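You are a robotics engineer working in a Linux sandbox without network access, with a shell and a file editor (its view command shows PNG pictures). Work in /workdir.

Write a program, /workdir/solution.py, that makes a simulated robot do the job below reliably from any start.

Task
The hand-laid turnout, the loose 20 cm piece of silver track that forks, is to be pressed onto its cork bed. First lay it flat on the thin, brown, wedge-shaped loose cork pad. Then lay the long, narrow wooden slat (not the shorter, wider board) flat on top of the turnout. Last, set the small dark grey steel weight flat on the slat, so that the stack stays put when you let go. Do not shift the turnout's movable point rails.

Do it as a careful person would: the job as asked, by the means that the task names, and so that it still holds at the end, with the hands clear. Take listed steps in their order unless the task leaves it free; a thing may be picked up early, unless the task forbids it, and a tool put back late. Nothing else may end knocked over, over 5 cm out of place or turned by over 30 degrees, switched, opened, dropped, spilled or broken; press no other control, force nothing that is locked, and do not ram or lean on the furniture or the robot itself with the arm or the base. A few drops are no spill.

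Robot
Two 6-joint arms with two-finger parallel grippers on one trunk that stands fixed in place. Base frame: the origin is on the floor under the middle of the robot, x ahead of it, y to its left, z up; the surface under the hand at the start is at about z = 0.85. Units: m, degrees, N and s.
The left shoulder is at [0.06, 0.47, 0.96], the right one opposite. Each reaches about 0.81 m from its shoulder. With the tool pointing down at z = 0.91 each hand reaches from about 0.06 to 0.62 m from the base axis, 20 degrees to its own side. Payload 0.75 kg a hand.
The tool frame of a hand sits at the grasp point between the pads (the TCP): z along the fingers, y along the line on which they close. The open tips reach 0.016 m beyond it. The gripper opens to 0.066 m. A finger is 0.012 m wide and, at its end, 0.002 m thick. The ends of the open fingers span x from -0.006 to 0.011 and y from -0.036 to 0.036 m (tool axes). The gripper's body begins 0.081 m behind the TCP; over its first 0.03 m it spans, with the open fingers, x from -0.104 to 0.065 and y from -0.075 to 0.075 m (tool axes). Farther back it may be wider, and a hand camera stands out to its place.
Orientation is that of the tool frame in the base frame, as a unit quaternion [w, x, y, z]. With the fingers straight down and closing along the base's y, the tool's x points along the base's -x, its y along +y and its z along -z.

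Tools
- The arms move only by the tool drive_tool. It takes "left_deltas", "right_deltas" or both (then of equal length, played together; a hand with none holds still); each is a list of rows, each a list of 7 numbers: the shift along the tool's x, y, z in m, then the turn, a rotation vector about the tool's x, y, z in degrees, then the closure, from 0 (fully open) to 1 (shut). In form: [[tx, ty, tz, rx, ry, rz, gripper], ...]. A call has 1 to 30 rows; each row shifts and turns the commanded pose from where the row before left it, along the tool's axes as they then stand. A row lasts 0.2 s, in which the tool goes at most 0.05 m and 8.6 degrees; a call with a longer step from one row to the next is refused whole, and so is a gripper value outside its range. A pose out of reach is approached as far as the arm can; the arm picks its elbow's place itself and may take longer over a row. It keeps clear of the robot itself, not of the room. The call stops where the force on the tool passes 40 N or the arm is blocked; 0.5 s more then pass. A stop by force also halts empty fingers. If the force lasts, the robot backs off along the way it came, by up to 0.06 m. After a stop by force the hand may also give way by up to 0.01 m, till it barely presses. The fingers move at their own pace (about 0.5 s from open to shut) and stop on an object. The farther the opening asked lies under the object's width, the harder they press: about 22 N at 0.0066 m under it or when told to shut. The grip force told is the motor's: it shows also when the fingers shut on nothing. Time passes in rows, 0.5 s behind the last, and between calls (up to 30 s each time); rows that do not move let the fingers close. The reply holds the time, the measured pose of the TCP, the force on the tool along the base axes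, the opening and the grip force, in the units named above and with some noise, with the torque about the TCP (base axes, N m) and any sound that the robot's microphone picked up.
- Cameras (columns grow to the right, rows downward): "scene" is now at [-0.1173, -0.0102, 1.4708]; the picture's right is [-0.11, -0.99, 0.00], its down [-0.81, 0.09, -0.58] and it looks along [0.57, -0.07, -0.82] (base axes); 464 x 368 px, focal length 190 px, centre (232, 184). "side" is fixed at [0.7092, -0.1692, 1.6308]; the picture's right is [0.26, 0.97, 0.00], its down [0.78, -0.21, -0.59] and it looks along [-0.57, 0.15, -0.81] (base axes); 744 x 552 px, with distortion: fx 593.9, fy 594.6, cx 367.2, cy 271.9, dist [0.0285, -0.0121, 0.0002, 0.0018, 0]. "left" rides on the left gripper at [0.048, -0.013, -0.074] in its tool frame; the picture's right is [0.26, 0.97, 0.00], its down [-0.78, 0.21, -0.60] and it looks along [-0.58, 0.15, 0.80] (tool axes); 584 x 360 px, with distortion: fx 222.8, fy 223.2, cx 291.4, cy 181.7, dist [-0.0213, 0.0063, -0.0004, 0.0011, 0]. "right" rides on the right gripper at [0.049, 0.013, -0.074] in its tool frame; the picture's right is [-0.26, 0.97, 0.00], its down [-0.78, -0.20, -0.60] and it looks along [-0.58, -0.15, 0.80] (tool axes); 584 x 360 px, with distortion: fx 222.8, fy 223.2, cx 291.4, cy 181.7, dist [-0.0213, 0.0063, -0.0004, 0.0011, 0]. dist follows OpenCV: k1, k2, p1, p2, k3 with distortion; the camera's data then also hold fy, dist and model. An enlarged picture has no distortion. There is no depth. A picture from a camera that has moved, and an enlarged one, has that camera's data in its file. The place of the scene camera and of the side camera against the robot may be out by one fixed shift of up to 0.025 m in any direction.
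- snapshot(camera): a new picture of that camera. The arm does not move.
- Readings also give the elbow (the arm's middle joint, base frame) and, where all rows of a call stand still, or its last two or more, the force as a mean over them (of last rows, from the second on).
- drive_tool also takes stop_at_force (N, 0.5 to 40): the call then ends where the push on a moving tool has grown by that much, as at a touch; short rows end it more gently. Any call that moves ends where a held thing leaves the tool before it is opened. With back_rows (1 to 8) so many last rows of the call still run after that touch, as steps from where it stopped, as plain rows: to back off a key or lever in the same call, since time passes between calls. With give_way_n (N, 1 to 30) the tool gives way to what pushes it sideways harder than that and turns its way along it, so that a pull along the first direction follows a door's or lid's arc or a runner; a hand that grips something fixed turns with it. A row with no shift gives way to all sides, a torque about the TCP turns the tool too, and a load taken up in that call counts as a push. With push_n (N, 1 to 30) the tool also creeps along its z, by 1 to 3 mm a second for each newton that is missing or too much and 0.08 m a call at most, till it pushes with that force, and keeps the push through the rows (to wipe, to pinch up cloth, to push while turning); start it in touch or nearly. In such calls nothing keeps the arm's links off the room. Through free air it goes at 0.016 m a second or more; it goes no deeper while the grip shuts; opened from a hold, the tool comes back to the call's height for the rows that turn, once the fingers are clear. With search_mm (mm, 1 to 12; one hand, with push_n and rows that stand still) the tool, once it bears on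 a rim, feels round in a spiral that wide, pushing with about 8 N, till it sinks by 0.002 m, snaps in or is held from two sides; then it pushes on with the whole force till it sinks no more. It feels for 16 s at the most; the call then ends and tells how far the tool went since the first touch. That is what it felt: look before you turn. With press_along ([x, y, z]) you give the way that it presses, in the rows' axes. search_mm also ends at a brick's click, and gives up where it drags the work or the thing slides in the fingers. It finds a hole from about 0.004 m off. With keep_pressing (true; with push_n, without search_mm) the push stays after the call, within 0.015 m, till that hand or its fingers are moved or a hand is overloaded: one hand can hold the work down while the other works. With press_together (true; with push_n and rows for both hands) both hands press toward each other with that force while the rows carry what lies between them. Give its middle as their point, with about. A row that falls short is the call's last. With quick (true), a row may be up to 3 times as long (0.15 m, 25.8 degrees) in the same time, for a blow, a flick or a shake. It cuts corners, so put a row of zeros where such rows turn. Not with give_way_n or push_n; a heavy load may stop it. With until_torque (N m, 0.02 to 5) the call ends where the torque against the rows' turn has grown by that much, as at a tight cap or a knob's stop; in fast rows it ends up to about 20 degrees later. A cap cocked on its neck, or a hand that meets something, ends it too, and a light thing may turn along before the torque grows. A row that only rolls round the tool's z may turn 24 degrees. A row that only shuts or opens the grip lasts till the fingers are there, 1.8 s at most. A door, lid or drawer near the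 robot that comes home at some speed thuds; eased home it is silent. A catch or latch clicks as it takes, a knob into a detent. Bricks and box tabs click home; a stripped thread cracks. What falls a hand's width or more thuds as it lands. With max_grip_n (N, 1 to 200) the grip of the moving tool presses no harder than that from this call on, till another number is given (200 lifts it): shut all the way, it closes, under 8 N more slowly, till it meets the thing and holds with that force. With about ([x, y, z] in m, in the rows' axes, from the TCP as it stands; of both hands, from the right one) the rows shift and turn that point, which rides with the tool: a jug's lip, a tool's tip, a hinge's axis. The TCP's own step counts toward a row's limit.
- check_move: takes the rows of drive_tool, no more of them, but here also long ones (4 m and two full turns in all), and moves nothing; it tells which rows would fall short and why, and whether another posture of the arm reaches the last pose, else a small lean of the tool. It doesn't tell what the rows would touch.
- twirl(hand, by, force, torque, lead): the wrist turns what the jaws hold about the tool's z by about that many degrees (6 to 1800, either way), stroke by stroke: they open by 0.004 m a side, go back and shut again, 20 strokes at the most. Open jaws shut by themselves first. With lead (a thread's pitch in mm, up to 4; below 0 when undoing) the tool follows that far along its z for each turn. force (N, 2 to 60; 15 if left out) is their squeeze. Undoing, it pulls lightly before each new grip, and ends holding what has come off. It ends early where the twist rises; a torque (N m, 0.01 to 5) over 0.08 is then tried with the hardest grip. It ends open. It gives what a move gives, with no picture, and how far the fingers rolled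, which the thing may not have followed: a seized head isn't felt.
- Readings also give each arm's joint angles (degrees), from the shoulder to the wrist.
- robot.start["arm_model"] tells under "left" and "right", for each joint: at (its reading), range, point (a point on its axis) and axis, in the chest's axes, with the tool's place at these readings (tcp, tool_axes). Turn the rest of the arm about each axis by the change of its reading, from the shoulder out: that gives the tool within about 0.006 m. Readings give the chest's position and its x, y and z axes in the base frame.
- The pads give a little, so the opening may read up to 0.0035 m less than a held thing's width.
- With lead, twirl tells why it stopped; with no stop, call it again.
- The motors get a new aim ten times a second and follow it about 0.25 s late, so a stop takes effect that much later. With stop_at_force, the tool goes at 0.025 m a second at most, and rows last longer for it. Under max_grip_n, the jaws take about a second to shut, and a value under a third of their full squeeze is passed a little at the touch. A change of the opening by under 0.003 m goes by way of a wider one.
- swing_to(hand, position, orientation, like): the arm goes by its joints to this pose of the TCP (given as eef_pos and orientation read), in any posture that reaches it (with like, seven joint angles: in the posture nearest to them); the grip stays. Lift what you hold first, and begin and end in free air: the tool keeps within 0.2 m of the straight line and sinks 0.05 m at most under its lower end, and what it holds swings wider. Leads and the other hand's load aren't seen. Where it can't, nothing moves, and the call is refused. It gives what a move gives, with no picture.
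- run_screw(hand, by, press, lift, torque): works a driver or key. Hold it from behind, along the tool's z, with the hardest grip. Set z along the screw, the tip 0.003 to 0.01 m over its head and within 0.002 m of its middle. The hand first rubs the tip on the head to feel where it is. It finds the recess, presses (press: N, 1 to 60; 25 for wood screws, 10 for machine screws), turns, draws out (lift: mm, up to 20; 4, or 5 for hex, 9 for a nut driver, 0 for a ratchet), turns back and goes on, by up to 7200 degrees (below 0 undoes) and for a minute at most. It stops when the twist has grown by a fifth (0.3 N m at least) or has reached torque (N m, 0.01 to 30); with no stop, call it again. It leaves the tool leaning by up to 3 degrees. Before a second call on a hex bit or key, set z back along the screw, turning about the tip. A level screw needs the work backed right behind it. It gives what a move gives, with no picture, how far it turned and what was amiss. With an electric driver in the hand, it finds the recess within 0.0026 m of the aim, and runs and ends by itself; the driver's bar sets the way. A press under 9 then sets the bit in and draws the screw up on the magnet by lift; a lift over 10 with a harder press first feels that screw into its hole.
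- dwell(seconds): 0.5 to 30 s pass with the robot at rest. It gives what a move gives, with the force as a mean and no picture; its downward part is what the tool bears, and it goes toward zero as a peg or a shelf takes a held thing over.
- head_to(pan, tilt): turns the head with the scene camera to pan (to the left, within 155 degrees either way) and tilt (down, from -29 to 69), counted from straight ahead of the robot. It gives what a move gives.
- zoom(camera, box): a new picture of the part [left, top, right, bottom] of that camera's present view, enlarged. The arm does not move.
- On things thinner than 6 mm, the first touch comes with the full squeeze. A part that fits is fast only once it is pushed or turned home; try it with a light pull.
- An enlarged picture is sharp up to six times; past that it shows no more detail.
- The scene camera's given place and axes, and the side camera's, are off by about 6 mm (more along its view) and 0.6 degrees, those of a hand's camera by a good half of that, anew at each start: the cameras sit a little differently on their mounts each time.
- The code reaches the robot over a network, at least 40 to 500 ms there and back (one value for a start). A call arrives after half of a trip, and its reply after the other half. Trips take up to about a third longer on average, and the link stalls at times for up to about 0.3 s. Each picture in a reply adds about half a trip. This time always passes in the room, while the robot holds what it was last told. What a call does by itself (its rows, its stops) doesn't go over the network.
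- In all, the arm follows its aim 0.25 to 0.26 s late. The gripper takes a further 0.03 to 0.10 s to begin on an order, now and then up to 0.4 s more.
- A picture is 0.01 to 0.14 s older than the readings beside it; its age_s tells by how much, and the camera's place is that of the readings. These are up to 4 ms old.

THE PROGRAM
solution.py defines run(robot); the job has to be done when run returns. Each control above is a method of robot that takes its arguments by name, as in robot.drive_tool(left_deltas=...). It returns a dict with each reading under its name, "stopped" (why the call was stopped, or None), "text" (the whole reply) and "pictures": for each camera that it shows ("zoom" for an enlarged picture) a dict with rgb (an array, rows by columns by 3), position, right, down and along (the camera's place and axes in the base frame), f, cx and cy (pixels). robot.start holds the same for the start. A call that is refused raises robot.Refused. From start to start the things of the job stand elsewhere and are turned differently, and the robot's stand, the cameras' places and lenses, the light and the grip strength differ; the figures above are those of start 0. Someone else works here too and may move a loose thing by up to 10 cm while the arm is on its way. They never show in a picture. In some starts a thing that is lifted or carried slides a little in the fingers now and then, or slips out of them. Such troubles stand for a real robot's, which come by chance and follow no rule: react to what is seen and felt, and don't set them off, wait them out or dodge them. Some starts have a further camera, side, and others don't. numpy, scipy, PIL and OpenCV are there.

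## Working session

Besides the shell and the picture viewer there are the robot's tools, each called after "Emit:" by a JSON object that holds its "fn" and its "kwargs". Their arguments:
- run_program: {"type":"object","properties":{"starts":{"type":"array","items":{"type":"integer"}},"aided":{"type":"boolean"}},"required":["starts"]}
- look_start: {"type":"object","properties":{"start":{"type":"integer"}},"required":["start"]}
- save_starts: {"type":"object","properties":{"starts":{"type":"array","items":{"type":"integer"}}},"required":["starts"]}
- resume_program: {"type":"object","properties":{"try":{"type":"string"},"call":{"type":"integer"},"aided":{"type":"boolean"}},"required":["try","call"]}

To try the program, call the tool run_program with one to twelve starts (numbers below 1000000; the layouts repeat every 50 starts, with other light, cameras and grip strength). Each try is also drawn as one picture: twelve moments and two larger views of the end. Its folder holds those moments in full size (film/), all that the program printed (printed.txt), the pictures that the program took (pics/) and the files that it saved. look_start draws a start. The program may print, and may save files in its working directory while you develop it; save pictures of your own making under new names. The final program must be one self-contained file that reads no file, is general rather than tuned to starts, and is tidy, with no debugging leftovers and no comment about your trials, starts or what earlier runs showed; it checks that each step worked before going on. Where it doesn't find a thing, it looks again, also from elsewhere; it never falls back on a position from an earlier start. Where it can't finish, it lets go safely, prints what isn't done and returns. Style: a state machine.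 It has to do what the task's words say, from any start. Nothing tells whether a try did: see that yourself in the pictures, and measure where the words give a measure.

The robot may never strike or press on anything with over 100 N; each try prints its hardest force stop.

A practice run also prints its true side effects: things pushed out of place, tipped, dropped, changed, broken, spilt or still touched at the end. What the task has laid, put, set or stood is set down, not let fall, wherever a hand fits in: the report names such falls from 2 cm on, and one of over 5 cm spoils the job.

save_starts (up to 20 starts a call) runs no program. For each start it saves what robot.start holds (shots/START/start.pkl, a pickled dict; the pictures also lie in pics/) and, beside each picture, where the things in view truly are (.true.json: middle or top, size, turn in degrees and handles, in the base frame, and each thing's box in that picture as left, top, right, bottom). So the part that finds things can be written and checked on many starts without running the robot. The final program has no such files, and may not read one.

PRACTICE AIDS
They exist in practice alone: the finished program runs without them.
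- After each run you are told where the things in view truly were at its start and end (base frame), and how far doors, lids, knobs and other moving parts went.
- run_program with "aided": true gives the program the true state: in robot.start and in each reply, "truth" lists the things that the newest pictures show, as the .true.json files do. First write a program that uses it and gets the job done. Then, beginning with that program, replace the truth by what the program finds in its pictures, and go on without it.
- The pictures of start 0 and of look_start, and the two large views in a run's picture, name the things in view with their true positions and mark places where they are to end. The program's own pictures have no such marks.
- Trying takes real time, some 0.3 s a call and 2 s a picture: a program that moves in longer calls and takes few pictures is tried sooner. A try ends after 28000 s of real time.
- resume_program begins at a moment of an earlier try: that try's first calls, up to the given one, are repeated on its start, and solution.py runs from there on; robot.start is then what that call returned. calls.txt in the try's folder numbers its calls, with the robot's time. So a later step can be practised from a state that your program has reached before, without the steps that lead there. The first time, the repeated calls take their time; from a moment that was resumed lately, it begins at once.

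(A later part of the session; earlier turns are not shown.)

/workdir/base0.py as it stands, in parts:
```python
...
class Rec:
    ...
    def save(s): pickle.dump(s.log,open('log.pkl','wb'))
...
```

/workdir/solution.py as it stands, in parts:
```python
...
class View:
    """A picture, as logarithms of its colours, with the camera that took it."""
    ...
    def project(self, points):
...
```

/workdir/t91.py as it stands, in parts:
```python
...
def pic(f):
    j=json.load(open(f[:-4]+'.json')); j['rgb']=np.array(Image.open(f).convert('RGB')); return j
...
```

Emit:
{"fn": "run_program", "kwargs": {"starts": [1430,1432,1433,1434,1436,1437,1438,1439,1441,1442,1443,1444]}}

```text
start 1430: the program ran to its end; ended at 340 s after 256 calls; force stops 0; side effects: none; picture: runs/077_start1430/film.png
truly, at the start (base frame, m): hand-laid turnout middle [0.409, 0.04, 0.851], turned -90.0 degrees; cork turnout pad middle [0.464, -0.109, 0.851], turned 96.0 degrees; wooden slat middle [0.532, 0.135, 0.852], turned 22.0 degrees; steel gluing weight middle [0.408, 0.226, 0.86], turned -71.0 degrees; throw bar middle [0.323, 0.052, 0.851], slid to 0.0 (shut 0.0, open 0.002); point blades middle [0.376, 0.048, 0.852], turned to 0.0 degrees (shut 0.0, open 1.0); sanding block middle [0.585, 0.375, 0.865], turned -86.0 degrees; glue spreader middle [0.66, 0.18, 0.852], turned -90.0 degrees; scrap of sandpaper middle [0.67, 0.126, 0.852]; track cleaning block middle [0.665, 0.38, 0.859], turned -82.0 degrees; basswood tie board middle [0.572, -0.28, 0.851], turned -90.0 degrees; needle file middle [0.679, 0.012, 0.851], turned -55.0 degrees
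truly, at the end (base frame, m): hand-laid turnout middle [0.474, -0.105, 0.854], turned 12.0 degrees; cork turnout pad middle [0.464, -0.109, 0.851], turned 96.0 degrees; wooden slat middle [0.466, -0.108, 0.858], turned -82.0 degrees; steel gluing weight middle [0.465, -0.11, 0.87], turned -82.0 degrees; tie stain jar lid middle [0.44, -0.51, 0.895], turned -90.0 degrees; art brush middle [0.44, -0.435, 0.855], turned -2.0 degrees; tie stain jar middle [0.44, -0.51, 0.874], turned -90.0 degrees; teaspoon middle [0.34, -0.55, 0.857], turned -85.0 degrees; paper cup middle [0.44, -0.64, 0.906], turned -90.0 degrees; point blades middle [0.473, -0.139, 0.855], turned to 0.0 degrees (shut 0.0, open 1.0); sanding block middle [0.585, 0.375, 0.865], turned -86.0 degrees; tumbler middle [0.54, -0.55, 0.896], turned -90.0 degrees; basswood tie board middle [0.572, -0.28, 0.851], turned -90.0 degrees
truly, parts that move: throw bar slides from 0 (shut) to 2 (open) mm: 0 at the start, 0 to 0 on the way, 0 at the end; point blades turns from 0 (shut) to 1 (open) degrees: 0 at the start, 0 to 0 on the way, 0 at the end; nippers handle turns from 0 (shut) to 56 (open) degrees: -0 at the start, -0 to -0 on the way, -0 at the end
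transport: right arm: stopped in row 10 (right hand): the held thing left the tool; the commanded pose is now the measured one
transport: right arm: stopped in row 10 (right hand): the held thing left the tool; the commanded pose is now the measured one
Done: turnout on the cork pad, slat on the turnout, weight on the slat.

start 1432: the program ran to its end; ended at 285 s after 174 calls; force stops 0; side effects: none; picture: runs/077_start1432/film.png
truly, at the start (base frame, m): hand-laid turnout middle [0.359, -0.01, 0.851], turned -90.0 degrees; cork turnout pad middle [0.345, -0.182, 0.851], turned 106.0 degrees; wooden slat middle [0.391, 0.189, 0.852], turned 180.0 degrees; steel gluing weight middle [0.414, 0.102, 0.86], turned -12.0 degrees; point blades middle [0.326, -0.002, 0.852], turned to 0.0 degrees (shut 0.0, open 1.0); throw bar middle [0.273, 0.002, 0.851], slid to 0.0 (shut 0.0, open 0.002); sanding block middle [0.535, 0.325, 0.865], turned -86.0 degrees; glue spreader middle [0.61, 0.13, 0.852], turned -90.0 degrees; scrap of sandpaper middle [0.62, 0.076, 0.852]; track cleaning block middle [0.615, 0.33, 0.859], turned -82.0 degrees; needle file middle [0.629, -0.038, 0.851], turned -55.0 degrees; basswood tie board middle [0.522, -0.33, 0.851], turned -90.0 degrees; dried glue flake middle [0.626, -0.066, 0.85], turned -90.0 degrees
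truly, at the end (base frame, m): hand-laid turnout middle [0.354, -0.176, 0.854], turned 23.0 degrees; cork turnout pad middle [0.345, -0.182, 0.851], turned 106.0 degrees; wooden slat middle [0.35, -0.177, 0.858], turned 108.0 degrees; steel gluing weight middle [0.349, -0.178, 0.87], turned -72.0 degrees; throw bar middle [0.377, -0.26, 0.854], slid to -0.0 (shut 0.0, open 0.002); point blades middle [0.36, -0.21, 0.855], turned to -0.0 degrees (shut 0.0, open 1.0); tie stain jar lid middle [0.39, -0.56, 0.895], turned -90.0 degrees; art brush middle [0.39, -0.485, 0.855], turned -2.0 degrees; tie stain jar middle [0.39, -0.56, 0.874], turned -90.0 degrees; teaspoon middle [0.29, -0.6, 0.857], turned -85.0 degrees; basswood tie board middle [0.522, -0.33, 0.851], turned -90.0 degrees; sanding block middle [0.535, 0.325, 0.865], turned -86.0 degrees; tumbler middle [0.49, -0.6, 0.896], turned -90.0 degrees; paper cup middle [0.39, -0.69, 0.906], turned -90.0 degrees; pencil middle [0.515, 0.55, 0.854], turned -87.0 degrees; spool of solder middle [0.598, 0.43, 0.866], turned -90.0 degrees
truly, parts that move: point blades turns from 0 (shut) to 1 (open) degrees: 0 at the start, 0 to 0 on the way, -0 at the end; throw bar slides from 0 (shut) to 2 (open) mm: 0 at the start, 0 to 0 on the way, -0 at the end; nippers handle turns from 0 (shut) to 56 (open) degrees: -0 at the start, -0 to -0 on the way, -0 at the end
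Done: turnout on the cork pad, slat on the turnout, weight on the slat.

start 1433: the program ran to its end; ended at 315 s after 209 calls; force stops 0; side effects: none; picture: runs/077_start1433/film.png
truly, at the start (base frame, m): hand-laid turnout middle [0.359, -0.01, 0.851], turned -90.0 degrees; cork turnout pad middle [0.405, -0.22, 0.851], turned -25.0 degrees; wooden slat middle [0.498, 0.169, 0.852], turned -73.0 degrees; steel gluing weight middle [0.255, 0.061, 0.86], turned -75.0 degrees; point blades middle [0.326, -0.002, 0.852], turned to 0.0 degrees (shut 0.0, open 1.0); sanding block middle [0.535, 0.325, 0.865], turned -86.0 degrees; glue spreader middle [0.61, 0.13, 0.852], turned -90.0 degrees; scrap of sandpaper middle [0.62, 0.076, 0.852]; basswood tie board middle [0.522, -0.33, 0.851], turned -90.0 degrees; needle file middle [0.629, -0.039, 0.851], turned -55.0 degrees; track cleaning block middle [0.615, 0.33, 0.859], turned -82.0 degrees; dried glue flake middle [0.626, -0.066, 0.85], turned -90.0 degrees; art brush middle [0.39, -0.485, 0.855], turned -2.0 degrees; nippers handle middle [0.724, 0.17, 0.857], turned to -0.0 degrees (shut 0.0, open 56.0); tie stain jar lid middle [0.39, -0.56, 0.895], turned -90.0 degrees; spool of solder middle [0.598, 0.43, 0.866], turned -90.0 degrees
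truly, at the end (base frame, m): hand-laid turnout middle [0.403, -0.228, 0.854], turned -108.0 degrees; cork turnout pad middle [0.407, -0.217, 0.851], turned -25.0 degrees; wooden slat middle [0.403, -0.22, 0.858], turned 158.0 degrees; steel gluing weight middle [0.403, -0.22, 0.87], turned 158.0 degrees; tie stain jar lid middle [0.39, -0.56, 0.895], turned -90.0 degrees; art brush middle [0.39, -0.485, 0.855], turned -2.0 degrees; throw bar middle [0.325, -0.191, 0.854], slid to 0.0 (shut 0.0, open 0.002); point blades middle [0.374, -0.21, 0.855], turned to 0.0 degrees (shut 0.0, open 1.0); tie stain jar middle [0.39, -0.56, 0.874], turned -90.0 degrees; teaspoon middle [0.29, -0.6, 0.857], turned -85.0 degrees; basswood tie board middle [0.522, -0.33, 0.851], turned -90.0 degrees; sanding block middle [0.535, 0.325, 0.865], turned -86.0 degrees; tumbler middle [0.49, -0.6, 0.896], turned -90.0 degrees; paper cup middle [0.39, -0.69, 0.906], turned -90.0 degrees; pencil middle [0.515, 0.55, 0.854], turned -87.0 degrees; offcut of ties middle [0.565, 0.51, 0.851], turned -75.0 degrees
truly, parts that move: point blades turns from 0 (shut) to 1 (open) degrees: 0 at the start, 0 to 0 on the way, 0 at the end; nippers handle turns from 0 (shut) to 56 (open) degrees: -0 at the start, -0 to -0 on the way, -0 at the end; throw bar slides from 0 (shut) to 2 (open) mm: 0 at the start, 0 to 0 on the way, 0 at the end
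approach: the turnout is not where it was
transport: right arm: stopped in row 15 (right hand): the held thing left the tool; the commanded pose is now the measured one
transport: right arm: stopped in row 9 (right hand): the held thing left the tool; the commanded pose is now the measured one
Done: turnout on the cork pad, slat on the turnout, weight on the slat.

start 1434: the program ran to its end; ended at 270 s after 198 calls; force stops 0; side effects: none; picture: runs/077_start1434/film.png
truly, at the start (base frame, m): hand-laid turnout middle [0.359, -0.01, 0.851], turned -90.0 degrees; cork turnout pad middle [0.437, -0.171, 0.851], turned -148.0 degrees; wooden slat middle [0.408, 0.171, 0.852], turned 87.0 degrees; steel gluing weight middle [0.342, 0.202, 0.86], turned 166.0 degrees; point blades middle [0.326, -0.002, 0.852], turned to 0.0 degrees (shut 0.0, open 1.0); throw bar middle [0.273, 0.002, 0.851], slid to 0.0 (shut 0.0, open 0.002); tie stub middle [0.585, 0.124, 0.851], turned -40.0 degrees; basswood tie board middle [0.522, -0.33, 0.851], turned -90.0 degrees; sanding block middle [0.535, 0.325, 0.865], turned -86.0 degrees; glue spreader middle [0.61, 0.13, 0.852], turned -90.0 degrees; scrap of sandpaper middle [0.62, 0.076, 0.852]; needle file middle [0.629, -0.038, 0.851], turned -55.0 degrees; track cleaning block middle [0.615, 0.33, 0.859], turned -82.0 degrees; art brush middle [0.39, -0.485, 0.855], turned -2.0 degrees; nippers handle middle [0.724, 0.17, 0.857], turned to -0.0 degrees (shut 0.0, open 56.0); tie stain jar lid middle [0.39, -0.56, 0.895], turned -90.0 degrees
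truly, at the end (base frame, m): hand-laid turnout middle [0.429, -0.162, 0.854], turned 128.0 degrees; cork turnout pad middle [0.437, -0.171, 0.851], turned -148.0 degrees; wooden slat middle [0.433, -0.168, 0.858], turned 35.0 degrees; steel gluing weight middle [0.434, -0.169, 0.87], turned 35.0 degrees; tie stain jar lid middle [0.39, -0.56, 0.895], turned -90.0 degrees; art brush middle [0.39, -0.485, 0.855], turned -2.0 degrees; tie stain jar middle [0.39, -0.56, 0.874], turned -90.0 degrees; teaspoon middle [0.29, -0.6, 0.857], turned -85.0 degrees; basswood tie board middle [0.522, -0.33, 0.851], turned -90.0 degrees; sanding block middle [0.535, 0.325, 0.865], turned -86.0 degrees; point blades middle [0.46, -0.148, 0.855], turned to 0.0 degrees (shut 0.0, open 1.0); tumbler middle [0.49, -0.6, 0.896], turned -90.0 degrees; paper cup middle [0.39, -0.69, 0.906], turned -90.0 degrees; pencil middle [0.515, 0.55, 0.854], turned -87.0 degrees; spool of solder middle [0.598, 0.43, 0.866], turned -90.0 degrees; throw bar middle [0.503, -0.119, 0.854], slid to 0.0 (shut 0.0, open 0.002)
truly, parts that move: point blades turns from 0 (shut) to 1 (open) degrees: 0 at the start, 0 to 0 on the way, 0 at the end; throw bar slides from 0 (shut) to 2 (open) mm: 0 at the start, 0 to 0 on the way, 0 at the end; nippers handle turns from 0 (shut) to 56 (open) degrees: -0 at the start, -0 to -0 on the way, -0 at the end
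transport: left arm: stopped in row 2 (left hand): the held thing left the tool; the commanded pose is now the measured one
Done: turnout on the cork pad, slat on the turnout, weight on the slat.

start 1436: the program ran to its end; ended at 194 s after 136 calls; force stops 0; side effects: none; picture: runs/077_start1436/film.png
truly, at the start (base frame, m): hand-laid turnout middle [0.359, -0.01, 0.851], turned -90.0 degrees; cork turnout pad middle [0.36, -0.113, 0.851], turned -48.0 degrees; wooden slat middle [0.375, 0.155, 0.852], turned -85.0 degrees; steel gluing weight middle [0.304, 0.081, 0.86], turned 74.0 degrees; throw bar middle [0.273, 0.001, 0.851], slid to 0.0 (shut 0.0, open 0.002); point blades middle [0.326, -0.002, 0.852], turned to 0.0 degrees (shut 0.0, open 1.0); basswood tie board middle [0.522, -0.33, 0.851], turned -90.0 degrees; needle file middle [0.629, -0.039, 0.851], turned -55.0 degrees; tie stub middle [0.585, 0.124, 0.851], turned -40.0 degrees; sanding block middle [0.535, 0.325, 0.865], turned -86.0 degrees; art brush middle [0.39, -0.485, 0.855], turned -2.0 degrees; glue spreader middle [0.61, 0.13, 0.852], turned -90.0 degrees; scrap of sandpaper middle [0.62, 0.076, 0.852]; tie stain jar lid middle [0.39, -0.56, 0.895], turned -90.0 degrees
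truly, at the end (base frame, m): hand-laid turnout middle [0.352, -0.121, 0.854], turned -132.0 degrees; cork turnout pad middle [0.36, -0.113, 0.851], turned -48.0 degrees; wooden slat middle [0.355, -0.116, 0.858], turned -45.0 degrees; steel gluing weight middle [0.353, -0.115, 0.87], turned 135.0 degrees; tie stain jar lid middle [0.39, -0.56, 0.895], turned -90.0 degrees; art brush middle [0.39, -0.485, 0.855], turned -2.0 degrees; tie stain jar middle [0.39, -0.56, 0.874], turned -90.0 degrees; teaspoon middle [0.29, -0.6, 0.857], turned -85.0 degrees; basswood tie board middle [0.522, -0.33, 0.851], turned -90.0 degrees; sanding block middle [0.535, 0.325, 0.865], turned -86.0 degrees; point blades middle [0.332, -0.093, 0.855], turned to 0.0 degrees (shut 0.0, open 1.0); tumbler middle [0.49, -0.6, 0.896], turned -90.0 degrees; paper cup middle [0.39, -0.69, 0.906], turned -90.0 degrees; throw bar middle [0.295, -0.056, 0.854], slid to 0.0 (shut 0.0, open 0.002); pencil middle [0.515, 0.55, 0.854], turned -87.0 degrees; spool of solder middle [0.598, 0.43, 0.866], turned -90.0 degrees
truly, parts that move: throw bar slides from 0 (shut) to 2 (open) mm: 0 at the start, 0 to 0 on the way, 0 at the end; point blades turns from 0 (shut) to 1 (open) degrees: 0 at the start, 0 to 0 on the way, 0 at the end; nippers handle turns from 0 (shut) to 56 (open) degrees: -0 at the start, -0 to -0 on the way, -0 at the end
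Done: turnout on the cork pad, slat on the turnout, weight on the slat.

start 1437: the program ran to its end; ended at 331 s after 203 calls; force stops 0; side effects: none; picture: runs/077_start1437/film.png
truly, at the start (base frame, m): hand-laid turnout middle [0.359, 0.04, 0.851], turned -90.0 degrees; cork turnout pad middle [0.371, -0.082, 0.851], turned 8.0 degrees; wooden slat middle [0.418, 0.232, 0.852], turned -145.0 degrees; steel gluing weight middle [0.486, 0.11, 0.86], turned 81.0 degrees; throw bar middle [0.273, 0.051, 0.851], slid to 0.0 (shut 0.0, open 0.002); point blades middle [0.326, 0.048, 0.852], turned to 0.0 degrees (shut 0.0, open 1.0); basswood tie board middle [0.522, -0.28, 0.851], turned -90.0 degrees; sanding block middle [0.535, 0.375, 0.865], turned -86.0 degrees; glue spreader middle [0.61, 0.18, 0.852], turned -90.0 degrees; scrap of sandpaper middle [0.62, 0.126, 0.852]; dried glue flake middle [0.626, -0.016, 0.85], turned -90.0 degrees; needle file middle [0.629, 0.011, 0.851], turned -55.0 degrees
truly, at the end (base frame, m): hand-laid turnout middle [0.373, -0.091, 0.854], turned -74.0 degrees; cork turnout pad middle [0.371, -0.082, 0.851], turned 8.0 degrees; wooden slat middle [0.371, -0.085, 0.858], turned 13.0 degrees; steel gluing weight middle [0.371, -0.086, 0.87], turned 13.0 degrees; tie stain jar lid middle [0.39, -0.51, 0.895], turned -90.0 degrees; art brush middle [0.39, -0.435, 0.855], turned -2.0 degrees; tie stain jar middle [0.39, -0.51, 0.874], turned -90.0 degrees; teaspoon middle [0.29, -0.55, 0.857], turned -85.0 degrees; paper cup middle [0.39, -0.64, 0.906], turned -90.0 degrees; tumbler middle [0.49, -0.55, 0.896], turned -90.0 degrees; throw bar middle [0.288, -0.104, 0.854], slid to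 0.0001 (shut 0.0, open 0.002); sanding block middle [0.535, 0.375, 0.865], turned -86.0 degrees; basswood tie board middle [0.522, -0.28, 0.851], turned -90.0 degrees; point blades middle [0.339, -0.093, 0.855], turned to 0.0 degrees (shut 0.0, open 1.0); sponge middle [0.59, -0.48, 0.866]; pencil middle [0.515, 0.6, 0.854], turned -87.0 degrees
truly, parts that move: throw bar slides from 0 (shut) to 2 (open) mm: 0 at the start, 0 to 0.1 on the way, 0.1 at the end; point blades turns from 0 (shut) to 1 (open) degrees: 0 at the start, 0 to 0 on the way, 0 at the end; nippers handle turns from 0 (shut) to 56 (open) degrees: -0 at the start, -0 to -0 on the way, -0 at the end
Done: turnout on the cork pad, slat on the turnout, weight on the slat.

start 1438: the program ran to its end; ended at 306 s after 199 calls; force stops 0; side effects: none; picture: runs/077_start1438/film.png
truly, at the start (base frame, m): hand-laid turnout middle [0.359, -0.06, 0.851], turned -90.0 degrees; cork turnout pad middle [0.318, -0.218, 0.851], turned 41.0 degrees; wooden slat middle [0.466, 0.112, 0.852], turned -4.0 degrees; steel gluing weight middle [0.354, 0.002, 0.86], turned 6.0 degrees; point blades middle [0.326, -0.052, 0.852], turned to 0.0 degrees (shut 0.0, open 1.0); throw bar middle [0.273, -0.049, 0.851], slid to 0.0 (shut 0.0, open 0.002); sanding block middle [0.535, 0.275, 0.865], turned -86.0 degrees; tie stub middle [0.585, 0.074, 0.851], turned -40.0 degrees; basswood tie board middle [0.522, -0.38, 0.851], turned -90.0 degrees; glue spreader middle [0.61, 0.08, 0.852], turned -90.0 degrees; scrap of sandpaper middle [0.62, 0.026, 0.852]; track cleaning block middle [0.615, 0.28, 0.859], turned -82.0 degrees; art brush middle [0.39, -0.535, 0.855], turned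 -2.0 degrees; needle file middle [0.629, -0.089, 0.851], turned -55.0 degrees; spool of solder middle [0.598, 0.38, 0.866], turned -90.0 degrees; tie stain jar lid middle [0.39, -0.61, 0.895], turned -90.0 degrees
truly, at the end (base frame, m): hand-laid turnout middle [0.328, -0.224, 0.854], turned -43.0 degrees; cork turnout pad middle [0.318, -0.218, 0.851], turned 41.0 degrees; wooden slat middle [0.322, -0.221, 0.858], turned -136.0 degrees; steel gluing weight middle [0.321, -0.221, 0.87], turned 43.0 degrees; throw bar middle [0.261, -0.279, 0.854], slid to 0.0 (shut 0.0, open 0.002); point blades middle [0.299, -0.243, 0.855], turned to 0.0 degrees (shut 0.0, open 1.0); art brush middle [0.39, -0.535, 0.855], turned -2.0 degrees; tie stain jar lid middle [0.39, -0.61, 0.895], turned -90.0 degrees; tie stain jar middle [0.39, -0.61, 0.874], turned -90.0 degrees; basswood tie board middle [0.522, -0.38, 0.851], turned -90.0 degrees; sanding block middle [0.535, 0.275, 0.865], turned -86.0 degrees; pencil middle [0.515, 0.5, 0.854], turned -87.0 degrees; teaspoon middle [0.29, -0.65, 0.857], turned -85.0 degrees; spool of solder middle [0.598, 0.38, 0.866], turned -90.0 degrees; tumbler middle [0.49, -0.65, 0.896], turned -90.0 degrees; paper cup middle [0.39, -0.74, 0.906], turned -90.0 degrees
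truly, parts that move: point blades turns from 0 (shut) to 1 (open) degrees: 0 at the start, 0 to 0.1 on the way, 0 at the end; throw bar slides from 0 (shut) to 2 (open) mm: 0 at the start, 0 to 0.1 on the way, 0 at the end; nippers handle turns from 0 (shut) to 56 (open) degrees: -0 at the start, -0 to -0 on the way, -0 at the end
transport: right arm: stopped in row 9 (right hand): the held thing left the tool; the commanded pose is now the measured one
transport: right arm: stopped in row 9 (right hand): the held thing left the tool; the commanded pose is now the measured one
transport: left arm: stopped in row 21 (left hand): the held thing left the tool; the commanded pose is now the measured one
Done: turnout on the cork pad, slat on the turnout, weight on the slat.

start 1439: the program ran to its end; ended at 340 s after 215 calls; force stops 0; side effects: none; picture: runs/077_start1439/film.png
truly, at the start (base frame, m): hand-laid turnout middle [0.409, -0.06, 0.851], turned -90.0 degrees; cork turnout pad middle [0.452, -0.28, 0.851], turned -57.0 degrees; wooden slat middle [0.479, 0.061, 0.852], turned -2.0 degrees; steel gluing weight middle [0.343, 0.039, 0.86], turned 87.0 degrees; point blades middle [0.376, -0.052, 0.852], turned to 0.0 degrees (shut 0.0, open 1.0); throw bar middle [0.323, -0.049, 0.851], slid to 0.0 (shut 0.0, open 0.002); basswood tie board middle [0.572, -0.38, 0.851], turned -90.0 degrees; sanding block middle [0.585, 0.275, 0.865], turned -86.0 degrees; tie stub middle [0.635, 0.074, 0.851], turned -40.0 degrees; dried glue flake middle [0.676, -0.116, 0.85], turned -90.0 degrees; needle file middle [0.679, -0.089, 0.851], turned -55.0 degrees; glue spreader middle [0.66, 0.08, 0.852], turned -90.0 degrees; scrap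 of sandpaper middle [0.67, 0.026, 0.852]; art brush middle [0.44, -0.535, 0.855], turned -2.0 degrees; track cleaning block middle [0.665, 0.28, 0.859], turned -82.0 degrees; tie stain jar lid middle [0.44, -0.61, 0.895], turned -90.0 degrees
truly, at the end (base frame, m): hand-laid turnout middle [0.446, -0.287, 0.854], turned -140.0 degrees; cork turnout pad middle [0.451, -0.28, 0.851], turned -57.0 degrees; wooden slat middle [0.449, -0.281, 0.858], turned 126.0 degrees; steel gluing weight middle [0.449, -0.283, 0.87], turned -54.0 degrees; point blades middle [0.432, -0.256, 0.855], turned to 0.0 degrees (shut 0.0, open 1.0); throw bar middle [0.401, -0.214, 0.854], slid to 0.0 (shut 0.0, open 0.002); art brush middle [0.44, -0.535, 0.855], turned -2.0 degrees; tie stain jar lid middle [0.44, -0.61, 0.895], turned -90.0 degrees; tie stain jar middle [0.44, -0.61, 0.874], turned -90.0 degrees; basswood tie board middle [0.572, -0.38, 0.851], turned -90.0 degrees; teaspoon middle [0.34, -0.65, 0.857], turned -85.0 degrees; sanding block middle [0.585, 0.275, 0.865], turned -86.0 degrees; pencil middle [0.565, 0.5, 0.854], turned -87.0 degrees
truly, parts that move: point blades turns from 0 (shut) to 1 (open) degrees: 0 at the start, 0 to 0 on the way, 0 at the end; throw bar slides from 0 (shut) to 2 (open) mm: 0 at the start, 0 to 0 on the way, 0 at the end; nippers handle turns from 0 (shut) to 56 (open) degrees: -0 at the start, -0 to -0 on the way, -0 at the end
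approach: the turnout is not where it was
Done: turnout on the cork pad, slat on the turnout, weight on the slat.

start 1441: the program ran to its end; ended at 296 s after 231 calls; force stops 0; side effects: none; picture: runs/077_start1441/film.png
truly, at the start (base frame, m): hand-laid turnout middle [0.359, -0.06, 0.851], turned -90.0 degrees; cork turnout pad middle [0.456, -0.203, 0.851], turned -56.0 degrees; wooden slat middle [0.474, 0.088, 0.852], turned 6.0 degrees; steel gluing weight middle [0.421, 0.16, 0.86], turned 108.0 degrees; point blades middle [0.326, -0.052, 0.852], turned to 0.0 degrees (shut 0.0, open 1.0); throw bar middle [0.273, -0.048, 0.851], slid to 0.0 (shut 0.0, open 0.002); sanding block middle [0.535, 0.275, 0.865], turned -86.0 degrees; tie stub middle [0.585, 0.074, 0.851], turned -40.0 degrees; basswood tie board middle [0.522, -0.38, 0.851], turned -90.0 degrees; glue spreader middle [0.61, 0.08, 0.852], turned -90.0 degrees; track cleaning block middle [0.615, 0.28, 0.859], turned -82.0 degrees; needle file middle [0.629, -0.088, 0.851], turned -55.0 degrees; scrap of sandpaper middle [0.62, 0.026, 0.852]; spool of solder middle [0.598, 0.38, 0.866], turned -90.0 degrees; art brush middle [0.39, -0.535, 0.855], turned -2.0 degrees
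truly, at the end (base frame, m): hand-laid turnout middle [0.451, -0.214, 0.854], turned -139.0 degrees; cork turnout pad middle [0.454, -0.204, 0.851], turned -56.0 degrees; wooden slat middle [0.453, -0.21, 0.858], turned -53.0 degrees; steel gluing weight middle [0.454, -0.211, 0.87], turned 128.0 degrees; art brush middle [0.39, -0.535, 0.855], turned -2.0 degrees; tie stain jar lid middle [0.39, -0.61, 0.895], turned -90.0 degrees; point blades middle [0.435, -0.184, 0.855], turned to 0.1 degrees (shut 0.0, open 1.0); tie stain jar middle [0.39, -0.61, 0.874], turned -90.0 degrees; basswood tie board middle [0.522, -0.38, 0.851], turned -90.0 degrees; throw bar middle [0.403, -0.142, 0.854], slid to 0.0001 (shut 0.0, open 0.002); sanding block middle [0.535, 0.275, 0.865], turned -86.0 degrees; pencil middle [0.515, 0.5, 0.854], turned -87.0 degrees; teaspoon middle [0.29, -0.65, 0.857], turned -85.0 degrees; spool of solder middle [0.598, 0.38, 0.866], turned -90.0 degrees; tumbler middle [0.49, -0.65, 0.896], turned -90.0 degrees; track cleaning block middle [0.615, 0.28, 0.859], turned -82.0 degrees
truly, parts that move: point blades turns from 0 (shut) to 1 (open) degrees: 0 at the start, 0 to 0.1 on the way, 0.1 at the end; throw bar slides from 0 (shut) to 2 (open) mm: 0 at the start, 0 to 0.1 on the way, 0.1 at the end; nippers handle turns from 0 (shut) to 56 (open) degrees: -0 at the start, -0 to -0 on the way, -0 at the end
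Done: turnout on the cork pad, slat on the turnout, weight on the slat.

start 1442: the program ran to its end; ended at 264 s after 156 calls; force stops 0; side effects: none; picture: runs/077_start1442/film.png
truly, at the start (base frame, m): hand-laid turnout middle [0.309, -0.06, 0.851], turned -90.0 degrees; cork turnout pad middle [0.401, -0.193, 0.851], turned -110.0 degrees; wooden slat middle [0.45, 0.117, 0.852], turned 79.0 degrees; steel gluing weight middle [0.378, 0.071, 0.86], turned -85.0 degrees; point blades middle [0.276, -0.052, 0.852], turned to 0.0 degrees (shut 0.0, open 1.0); throw bar middle [0.223, -0.048, 0.851], slid to 0.0 (shut 0.0, open 0.002); tie stub middle [0.535, 0.074, 0.851], turned -40.0 degrees; sanding block middle [0.485, 0.275, 0.865], turned -86.0 degrees; glue spreader middle [0.56, 0.08, 0.852], turned -90.0 degrees; scrap of sandpaper middle [0.57, 0.026, 0.852]; needle file middle [0.579, -0.088, 0.851], turned -55.0 degrees; basswood tie board middle [0.472, -0.38, 0.851], turned -90.0 degrees; track cleaning block middle [0.565, 0.28, 0.859], turned -82.0 degrees; nippers handle middle [0.674, 0.12, 0.857], turned to -0.0 degrees (shut 0.0, open 56.0); white styrene chip middle [0.662, -0.053, 0.851], turned -90.0 degrees; spool of solder middle [0.548, 0.38, 0.866], turned -90.0 degrees
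truly, at the end (base frame, m): hand-laid turnout middle [0.388, -0.194, 0.854], turned 167.0 degrees; cork turnout pad middle [0.4, -0.193, 0.851], turned -110.0 degrees; wooden slat middle [0.396, -0.192, 0.858], turned 74.0 degrees; steel gluing weight middle [0.395, -0.192, 0.87], turned -106.0 degrees; art brush middle [0.34, -0.535, 0.855], turned -2.0 degrees; tie stain jar lid middle [0.34, -0.61, 0.895], turned -90.0 degrees; basswood tie board middle [0.472, -0.38, 0.851], turned -90.0 degrees; sanding block middle [0.485, 0.275, 0.865], turned -86.0 degrees; tie stain jar middle [0.34, -0.61, 0.874], turned -90.0 degrees; pencil middle [0.465, 0.5, 0.854], turned -87.0 degrees; point blades middle [0.404, -0.164, 0.855], turned to 0.0 degrees (shut 0.0, open 1.0); spool of solder middle [0.548, 0.38, 0.866], turned -90.0 degrees; throw bar middle [0.418, -0.113, 0.854], slid to 0.0 (shut 0.0, open 0.002); teaspoon middle [0.24, -0.65, 0.857], turned -85.0 degrees; tumbler middle [0.44, -0.65, 0.896], turned -90.0 degrees; track cleaning block middle [0.565, 0.28, 0.859], turned -82.0 degrees
truly, parts that move: point blades turns from 0 (shut) to 1 (open) degrees: 0 at the start, 0 to 0 on the way, 0 at the end; throw bar slides from 0 (shut) to 2 (open) mm: 0 at the start, 0 to 0 on the way, 0 at the end; nippers handle turns from 0 (shut) to 56 (open) degrees: -0 at the start, -0 to -0 on the way, -0 at the end
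approach: the slat is not where it was
Done: turnout on the cork pad, slat on the turnout, weight on the slat.

start 1443: the program ran to its end; ended at 247 s after 173 calls; force stops 0; side effects: none; picture: runs/077_start1443/film.png
truly, at the start (base frame, m): hand-laid turnout middle [0.309, 0.04, 0.851], turned -90.0 degrees; cork turnout pad middle [0.404, -0.134, 0.851], turned 46.0 degrees; wooden slat middle [0.298, 0.206, 0.852], turned 112.0 degrees; steel gluing weight middle [0.207, 0.227, 0.86], turned -117.0 degrees; point blades middle [0.276, 0.048, 0.852], turned to 0.0 degrees (shut 0.0, open 1.0); throw bar middle [0.223, 0.052, 0.851], slid to 0.0 (shut 0.0, open 0.002); tie stub middle [0.535, 0.174, 0.851], turned -40.0 degrees; sanding block middle [0.485, 0.375, 0.865], turned -86.0 degrees; glue spreader middle [0.56, 0.18, 0.852], turned -90.0 degrees; basswood tie board middle [0.472, -0.28, 0.851], turned -90.0 degrees; needle file middle [0.579, 0.012, 0.851], turned -55.0 degrees; scrap of sandpaper middle [0.57, 0.126, 0.852]; track cleaning block middle [0.565, 0.38, 0.859], turned -82.0 degrees
truly, at the end (base frame, m): hand-laid turnout middle [0.413, -0.141, 0.854], turned -37.0 degrees; cork turnout pad middle [0.404, -0.134, 0.851], turned 46.0 degrees; wooden slat middle [0.407, -0.137, 0.858], turned 50.0 degrees; steel gluing weight middle [0.406, -0.138, 0.87], turned -130.0 degrees; tie stain jar lid middle [0.34, -0.51, 0.895], turned -90.0 degrees; art brush middle [0.34, -0.435, 0.855], turned -2.0 degrees; tie stain jar middle [0.34, -0.51, 0.874], turned -90.0 degrees; throw bar middle [0.352, -0.202, 0.854], slid to 0.0 (shut 0.0, open 0.002); teaspoon middle [0.24, -0.55, 0.857], turned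 -85.0 degrees; sanding block middle [0.485, 0.375, 0.865], turned -86.0 degrees; tumbler middle [0.44, -0.55, 0.896], turned -90.0 degrees; basswood tie board middle [0.472, -0.28, 0.851], turned -90.0 degrees; point blades middle [0.386, -0.162, 0.855], turned to 0.0 degrees (shut 0.0, open 1.0); paper cup middle [0.34, -0.64, 0.906], turned -90.0 degrees; sponge middle [0.54, -0.48, 0.866]; track cleaning block middle [0.565, 0.38, 0.859], turned -82.0 degrees
truly, parts that move: point blades turns from 0 (shut) to 1 (open) degrees: 0 at the start, 0 to 0 on the way, 0 at the end; throw bar slides from 0 (shut) to 2 (open) mm: 0 at the start, 0 to 0 on the way, 0 at the end; nippers handle turns from 0 (shut) to 56 (open) degrees: -0 at the start, -0 to -0 on the way, -0 at the end
Done: turnout on the cork pad, slat on the turnout, weight on the slat.

start 1444: the program ran to its end; ended at 220 s after 151 calls; force stops 0; side effects: none; picture: runs/077_start1444/film.png
truly, at the start (base frame, m): hand-laid turnout middle [0.359, -0.06, 0.851], turned -90.0 degrees; cork turnout pad middle [0.465, -0.156, 0.851], turned -127.0 degrees; wooden slat middle [0.427, 0.079, 0.852], turned 85.0 degrees; steel gluing weight middle [0.283, 0.069, 0.86], turned -74.0 degrees; throw bar middle [0.273, -0.049, 0.851], slid to 0.0 (shut 0.0, open 0.002); point blades middle [0.326, -0.052, 0.852], turned to 0.0 degrees (shut 0.0, open 1.0); sanding block middle [0.535, 0.275, 0.865], turned -86.0 degrees; tie stub middle [0.585, 0.074, 0.851], turned -40.0 degrees; glue spreader middle [0.61, 0.08, 0.852], turned -90.0 degrees; scrap of sandpaper middle [0.62, 0.026, 0.852]; dried glue flake middle [0.626, -0.116, 0.85], turned -90.0 degrees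; needle file middle [0.629, -0.089, 0.851], turned -55.0 degrees; basswood tie board middle [0.522, -0.38, 0.851], turned -90.0 degrees; track cleaning block middle [0.615, 0.28, 0.859], turned -82.0 degrees
truly, at the end (base frame, m): hand-laid turnout middle [0.456, -0.153, 0.854], turned 150.0 degrees; cork turnout pad middle [0.465, -0.157, 0.851], turned -127.0 degrees; wooden slat middle [0.462, -0.156, 0.858], turned 57.0 degrees; steel gluing weight middle [0.463, -0.156, 0.87], turned -123.0 degrees; art brush middle [0.39, -0.535, 0.855], turned -2.0 degrees; tie stain jar lid middle [0.39, -0.61, 0.895], turned -90.0 degrees; tie stain jar middle [0.39, -0.61, 0.874], turned -90.0 degrees; basswood tie board middle [0.522, -0.38, 0.851], turned -90.0 degrees; sanding block middle [0.535, 0.275, 0.865], turned -86.0 degrees; pencil middle [0.515, 0.5, 0.854], turned -87.0 degrees; teaspoon middle [0.29, -0.65, 0.857], turned -85.0 degrees; point blades middle [0.48, -0.128, 0.855], turned to 0.0 degrees (shut 0.0, open 1.0); offcut of ties middle [0.565, 0.46, 0.851], turned -75.0 degrees; spool of solder middle [0.598, 0.38, 0.866], turned -90.0 degrees; tumbler middle [0.49, -0.65, 0.896], turned -90.0 degrees; paper cup middle [0.39, -0.74, 0.906], turned -90.0 degrees
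truly, parts that move: throw bar slides from 0 (shut) to 2 (open) mm: 0 at the start, 0 to 0 on the way, 0 at the end; point blades turns from 0 (shut) to 1 (open) degrees: 0 at the start, 0 to 0 on the way, 0 at the end; nippers handle turns from 0 (shut) to 56 (open) degrees: -0 at the start, -0 to -0 on the way, -0 at the end
approach: the turnout is not where it was
Done: turnout on the cork pad, slat on the turnout, weight on the slat.
```

```bash
cd /workdir && cmp solution.py runs/077_start1444/solution.py && echo same_as_run; grep -nE "note\(|open\(|pickle|truth|sleep|dwell" solution.py; echo "slips:"; cat runs/07[567]_*/printed.txt | grep -cE "left the tool|slipped out"; echo "tries with slips:"; grep -lE "left the tool|slipped out" runs/07[567]_*/printed.txt | wc -l; echo done:; grep -l "^Done" runs/07[567]_*/printed.txt | wc -l; python3 - <<'EOF'
import glob,numpy as np
from PIL import Image
import solution as S
from t91 import pic
ends={1415:(0.282,-0.167),1417:(0.461,-0.209),1418:(0.434,-0.223),1420:(0.431,-0.193),1421:(0.311,-0.042),1423:(0.427,-0.155),1424:(0.443,-0.17),1425:(0.445,-0.232),1426:(0.413,-0.17),1427:(0.329,-0.267),1428:(0.414,-0.149),1429:(0.238,-0.136),
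1430:(0.465,-0.11),1432:(0.349,-0.178),1433:(0.403,-0.22),1434:(0.434,-0.169),1436:(0.353,-0.115),1437:(0.371,-0.086),1438:(0.321,-0.221),1439:(0.449,-0.283),1441:(0.454,-0.211),1442:(0.395,-0.192),1443:(0.406,-0.138),1444:(0.463,-0.156)}
T=[]
for s,(x,y) in ends.items():
    p=pic(sorted(glob.glob(f'runs/07[67]_start{s}/pics/*_zoom.png'))[-1]); u,v=S.View(p).project(np.array([x,y,0.86]))
    T.append(np.array(Image.fromarray(p['rgb']).crop((int(u-115),int(v-115),int(u+115),int(v+115))).resize((260,260),Image.LANCZOS)))
Image.fromarray(np.vstack([np.hstack(T[i:i+6]) for i in range(0,24,6)])).save('v_ends077.png')
EOF
```

```text
same_as_run
slips:
26
tries with slips:
14
done:
36
```

View /workdir/v_ends077.png

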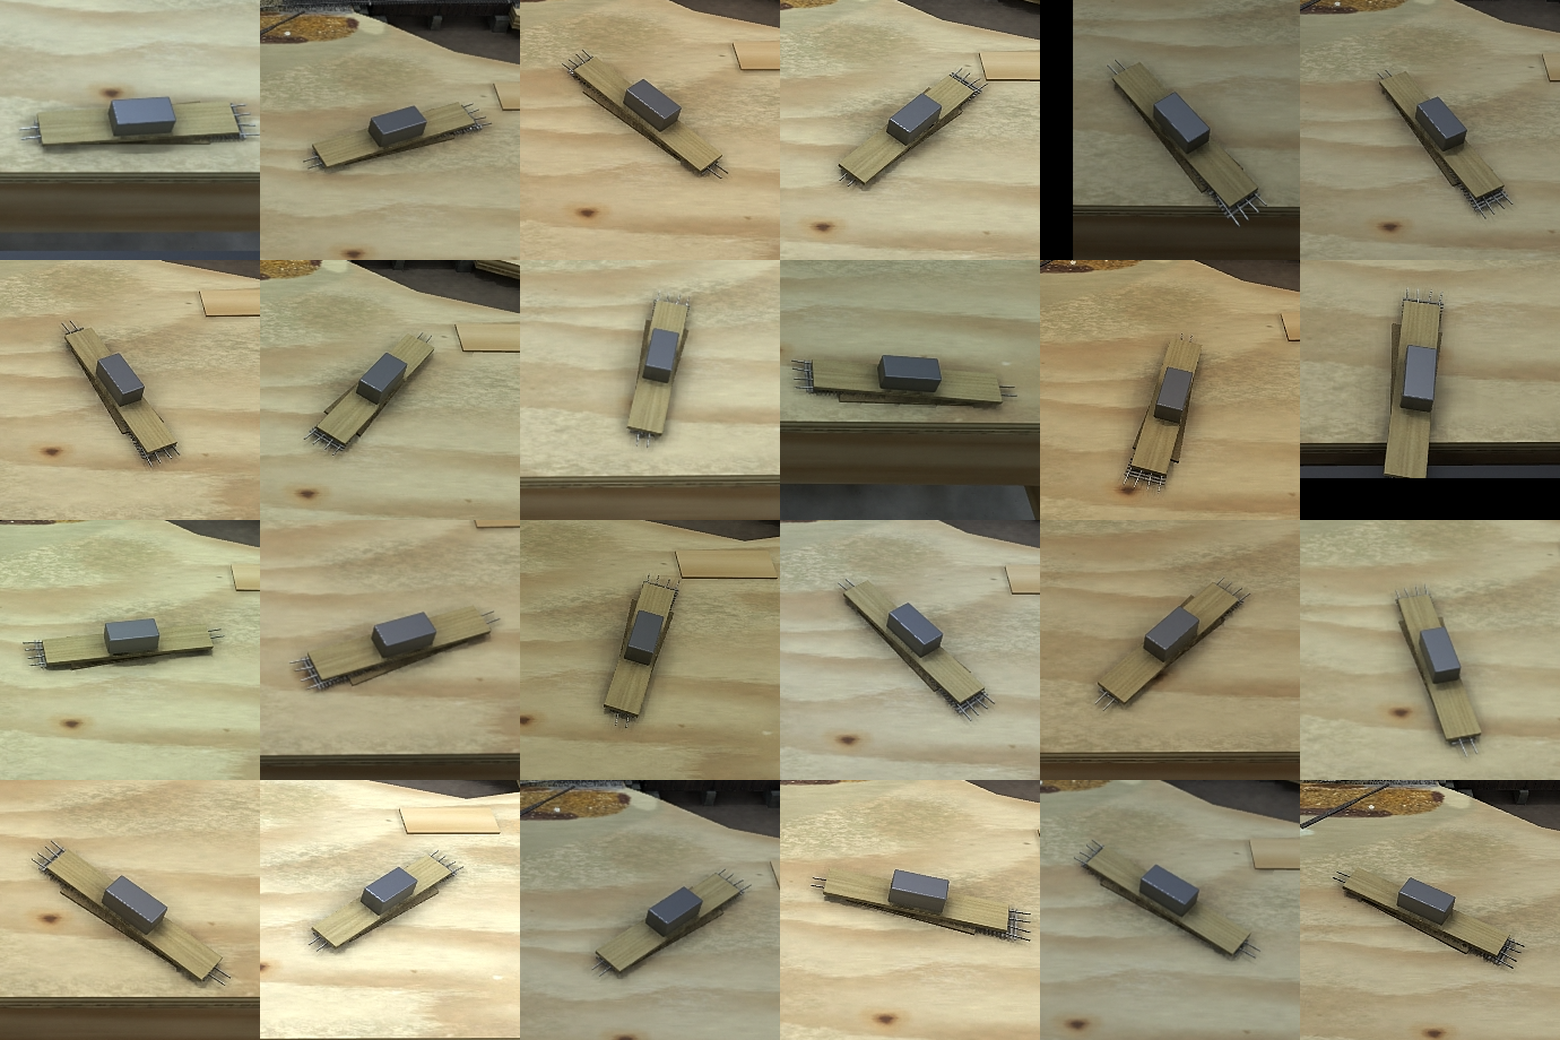

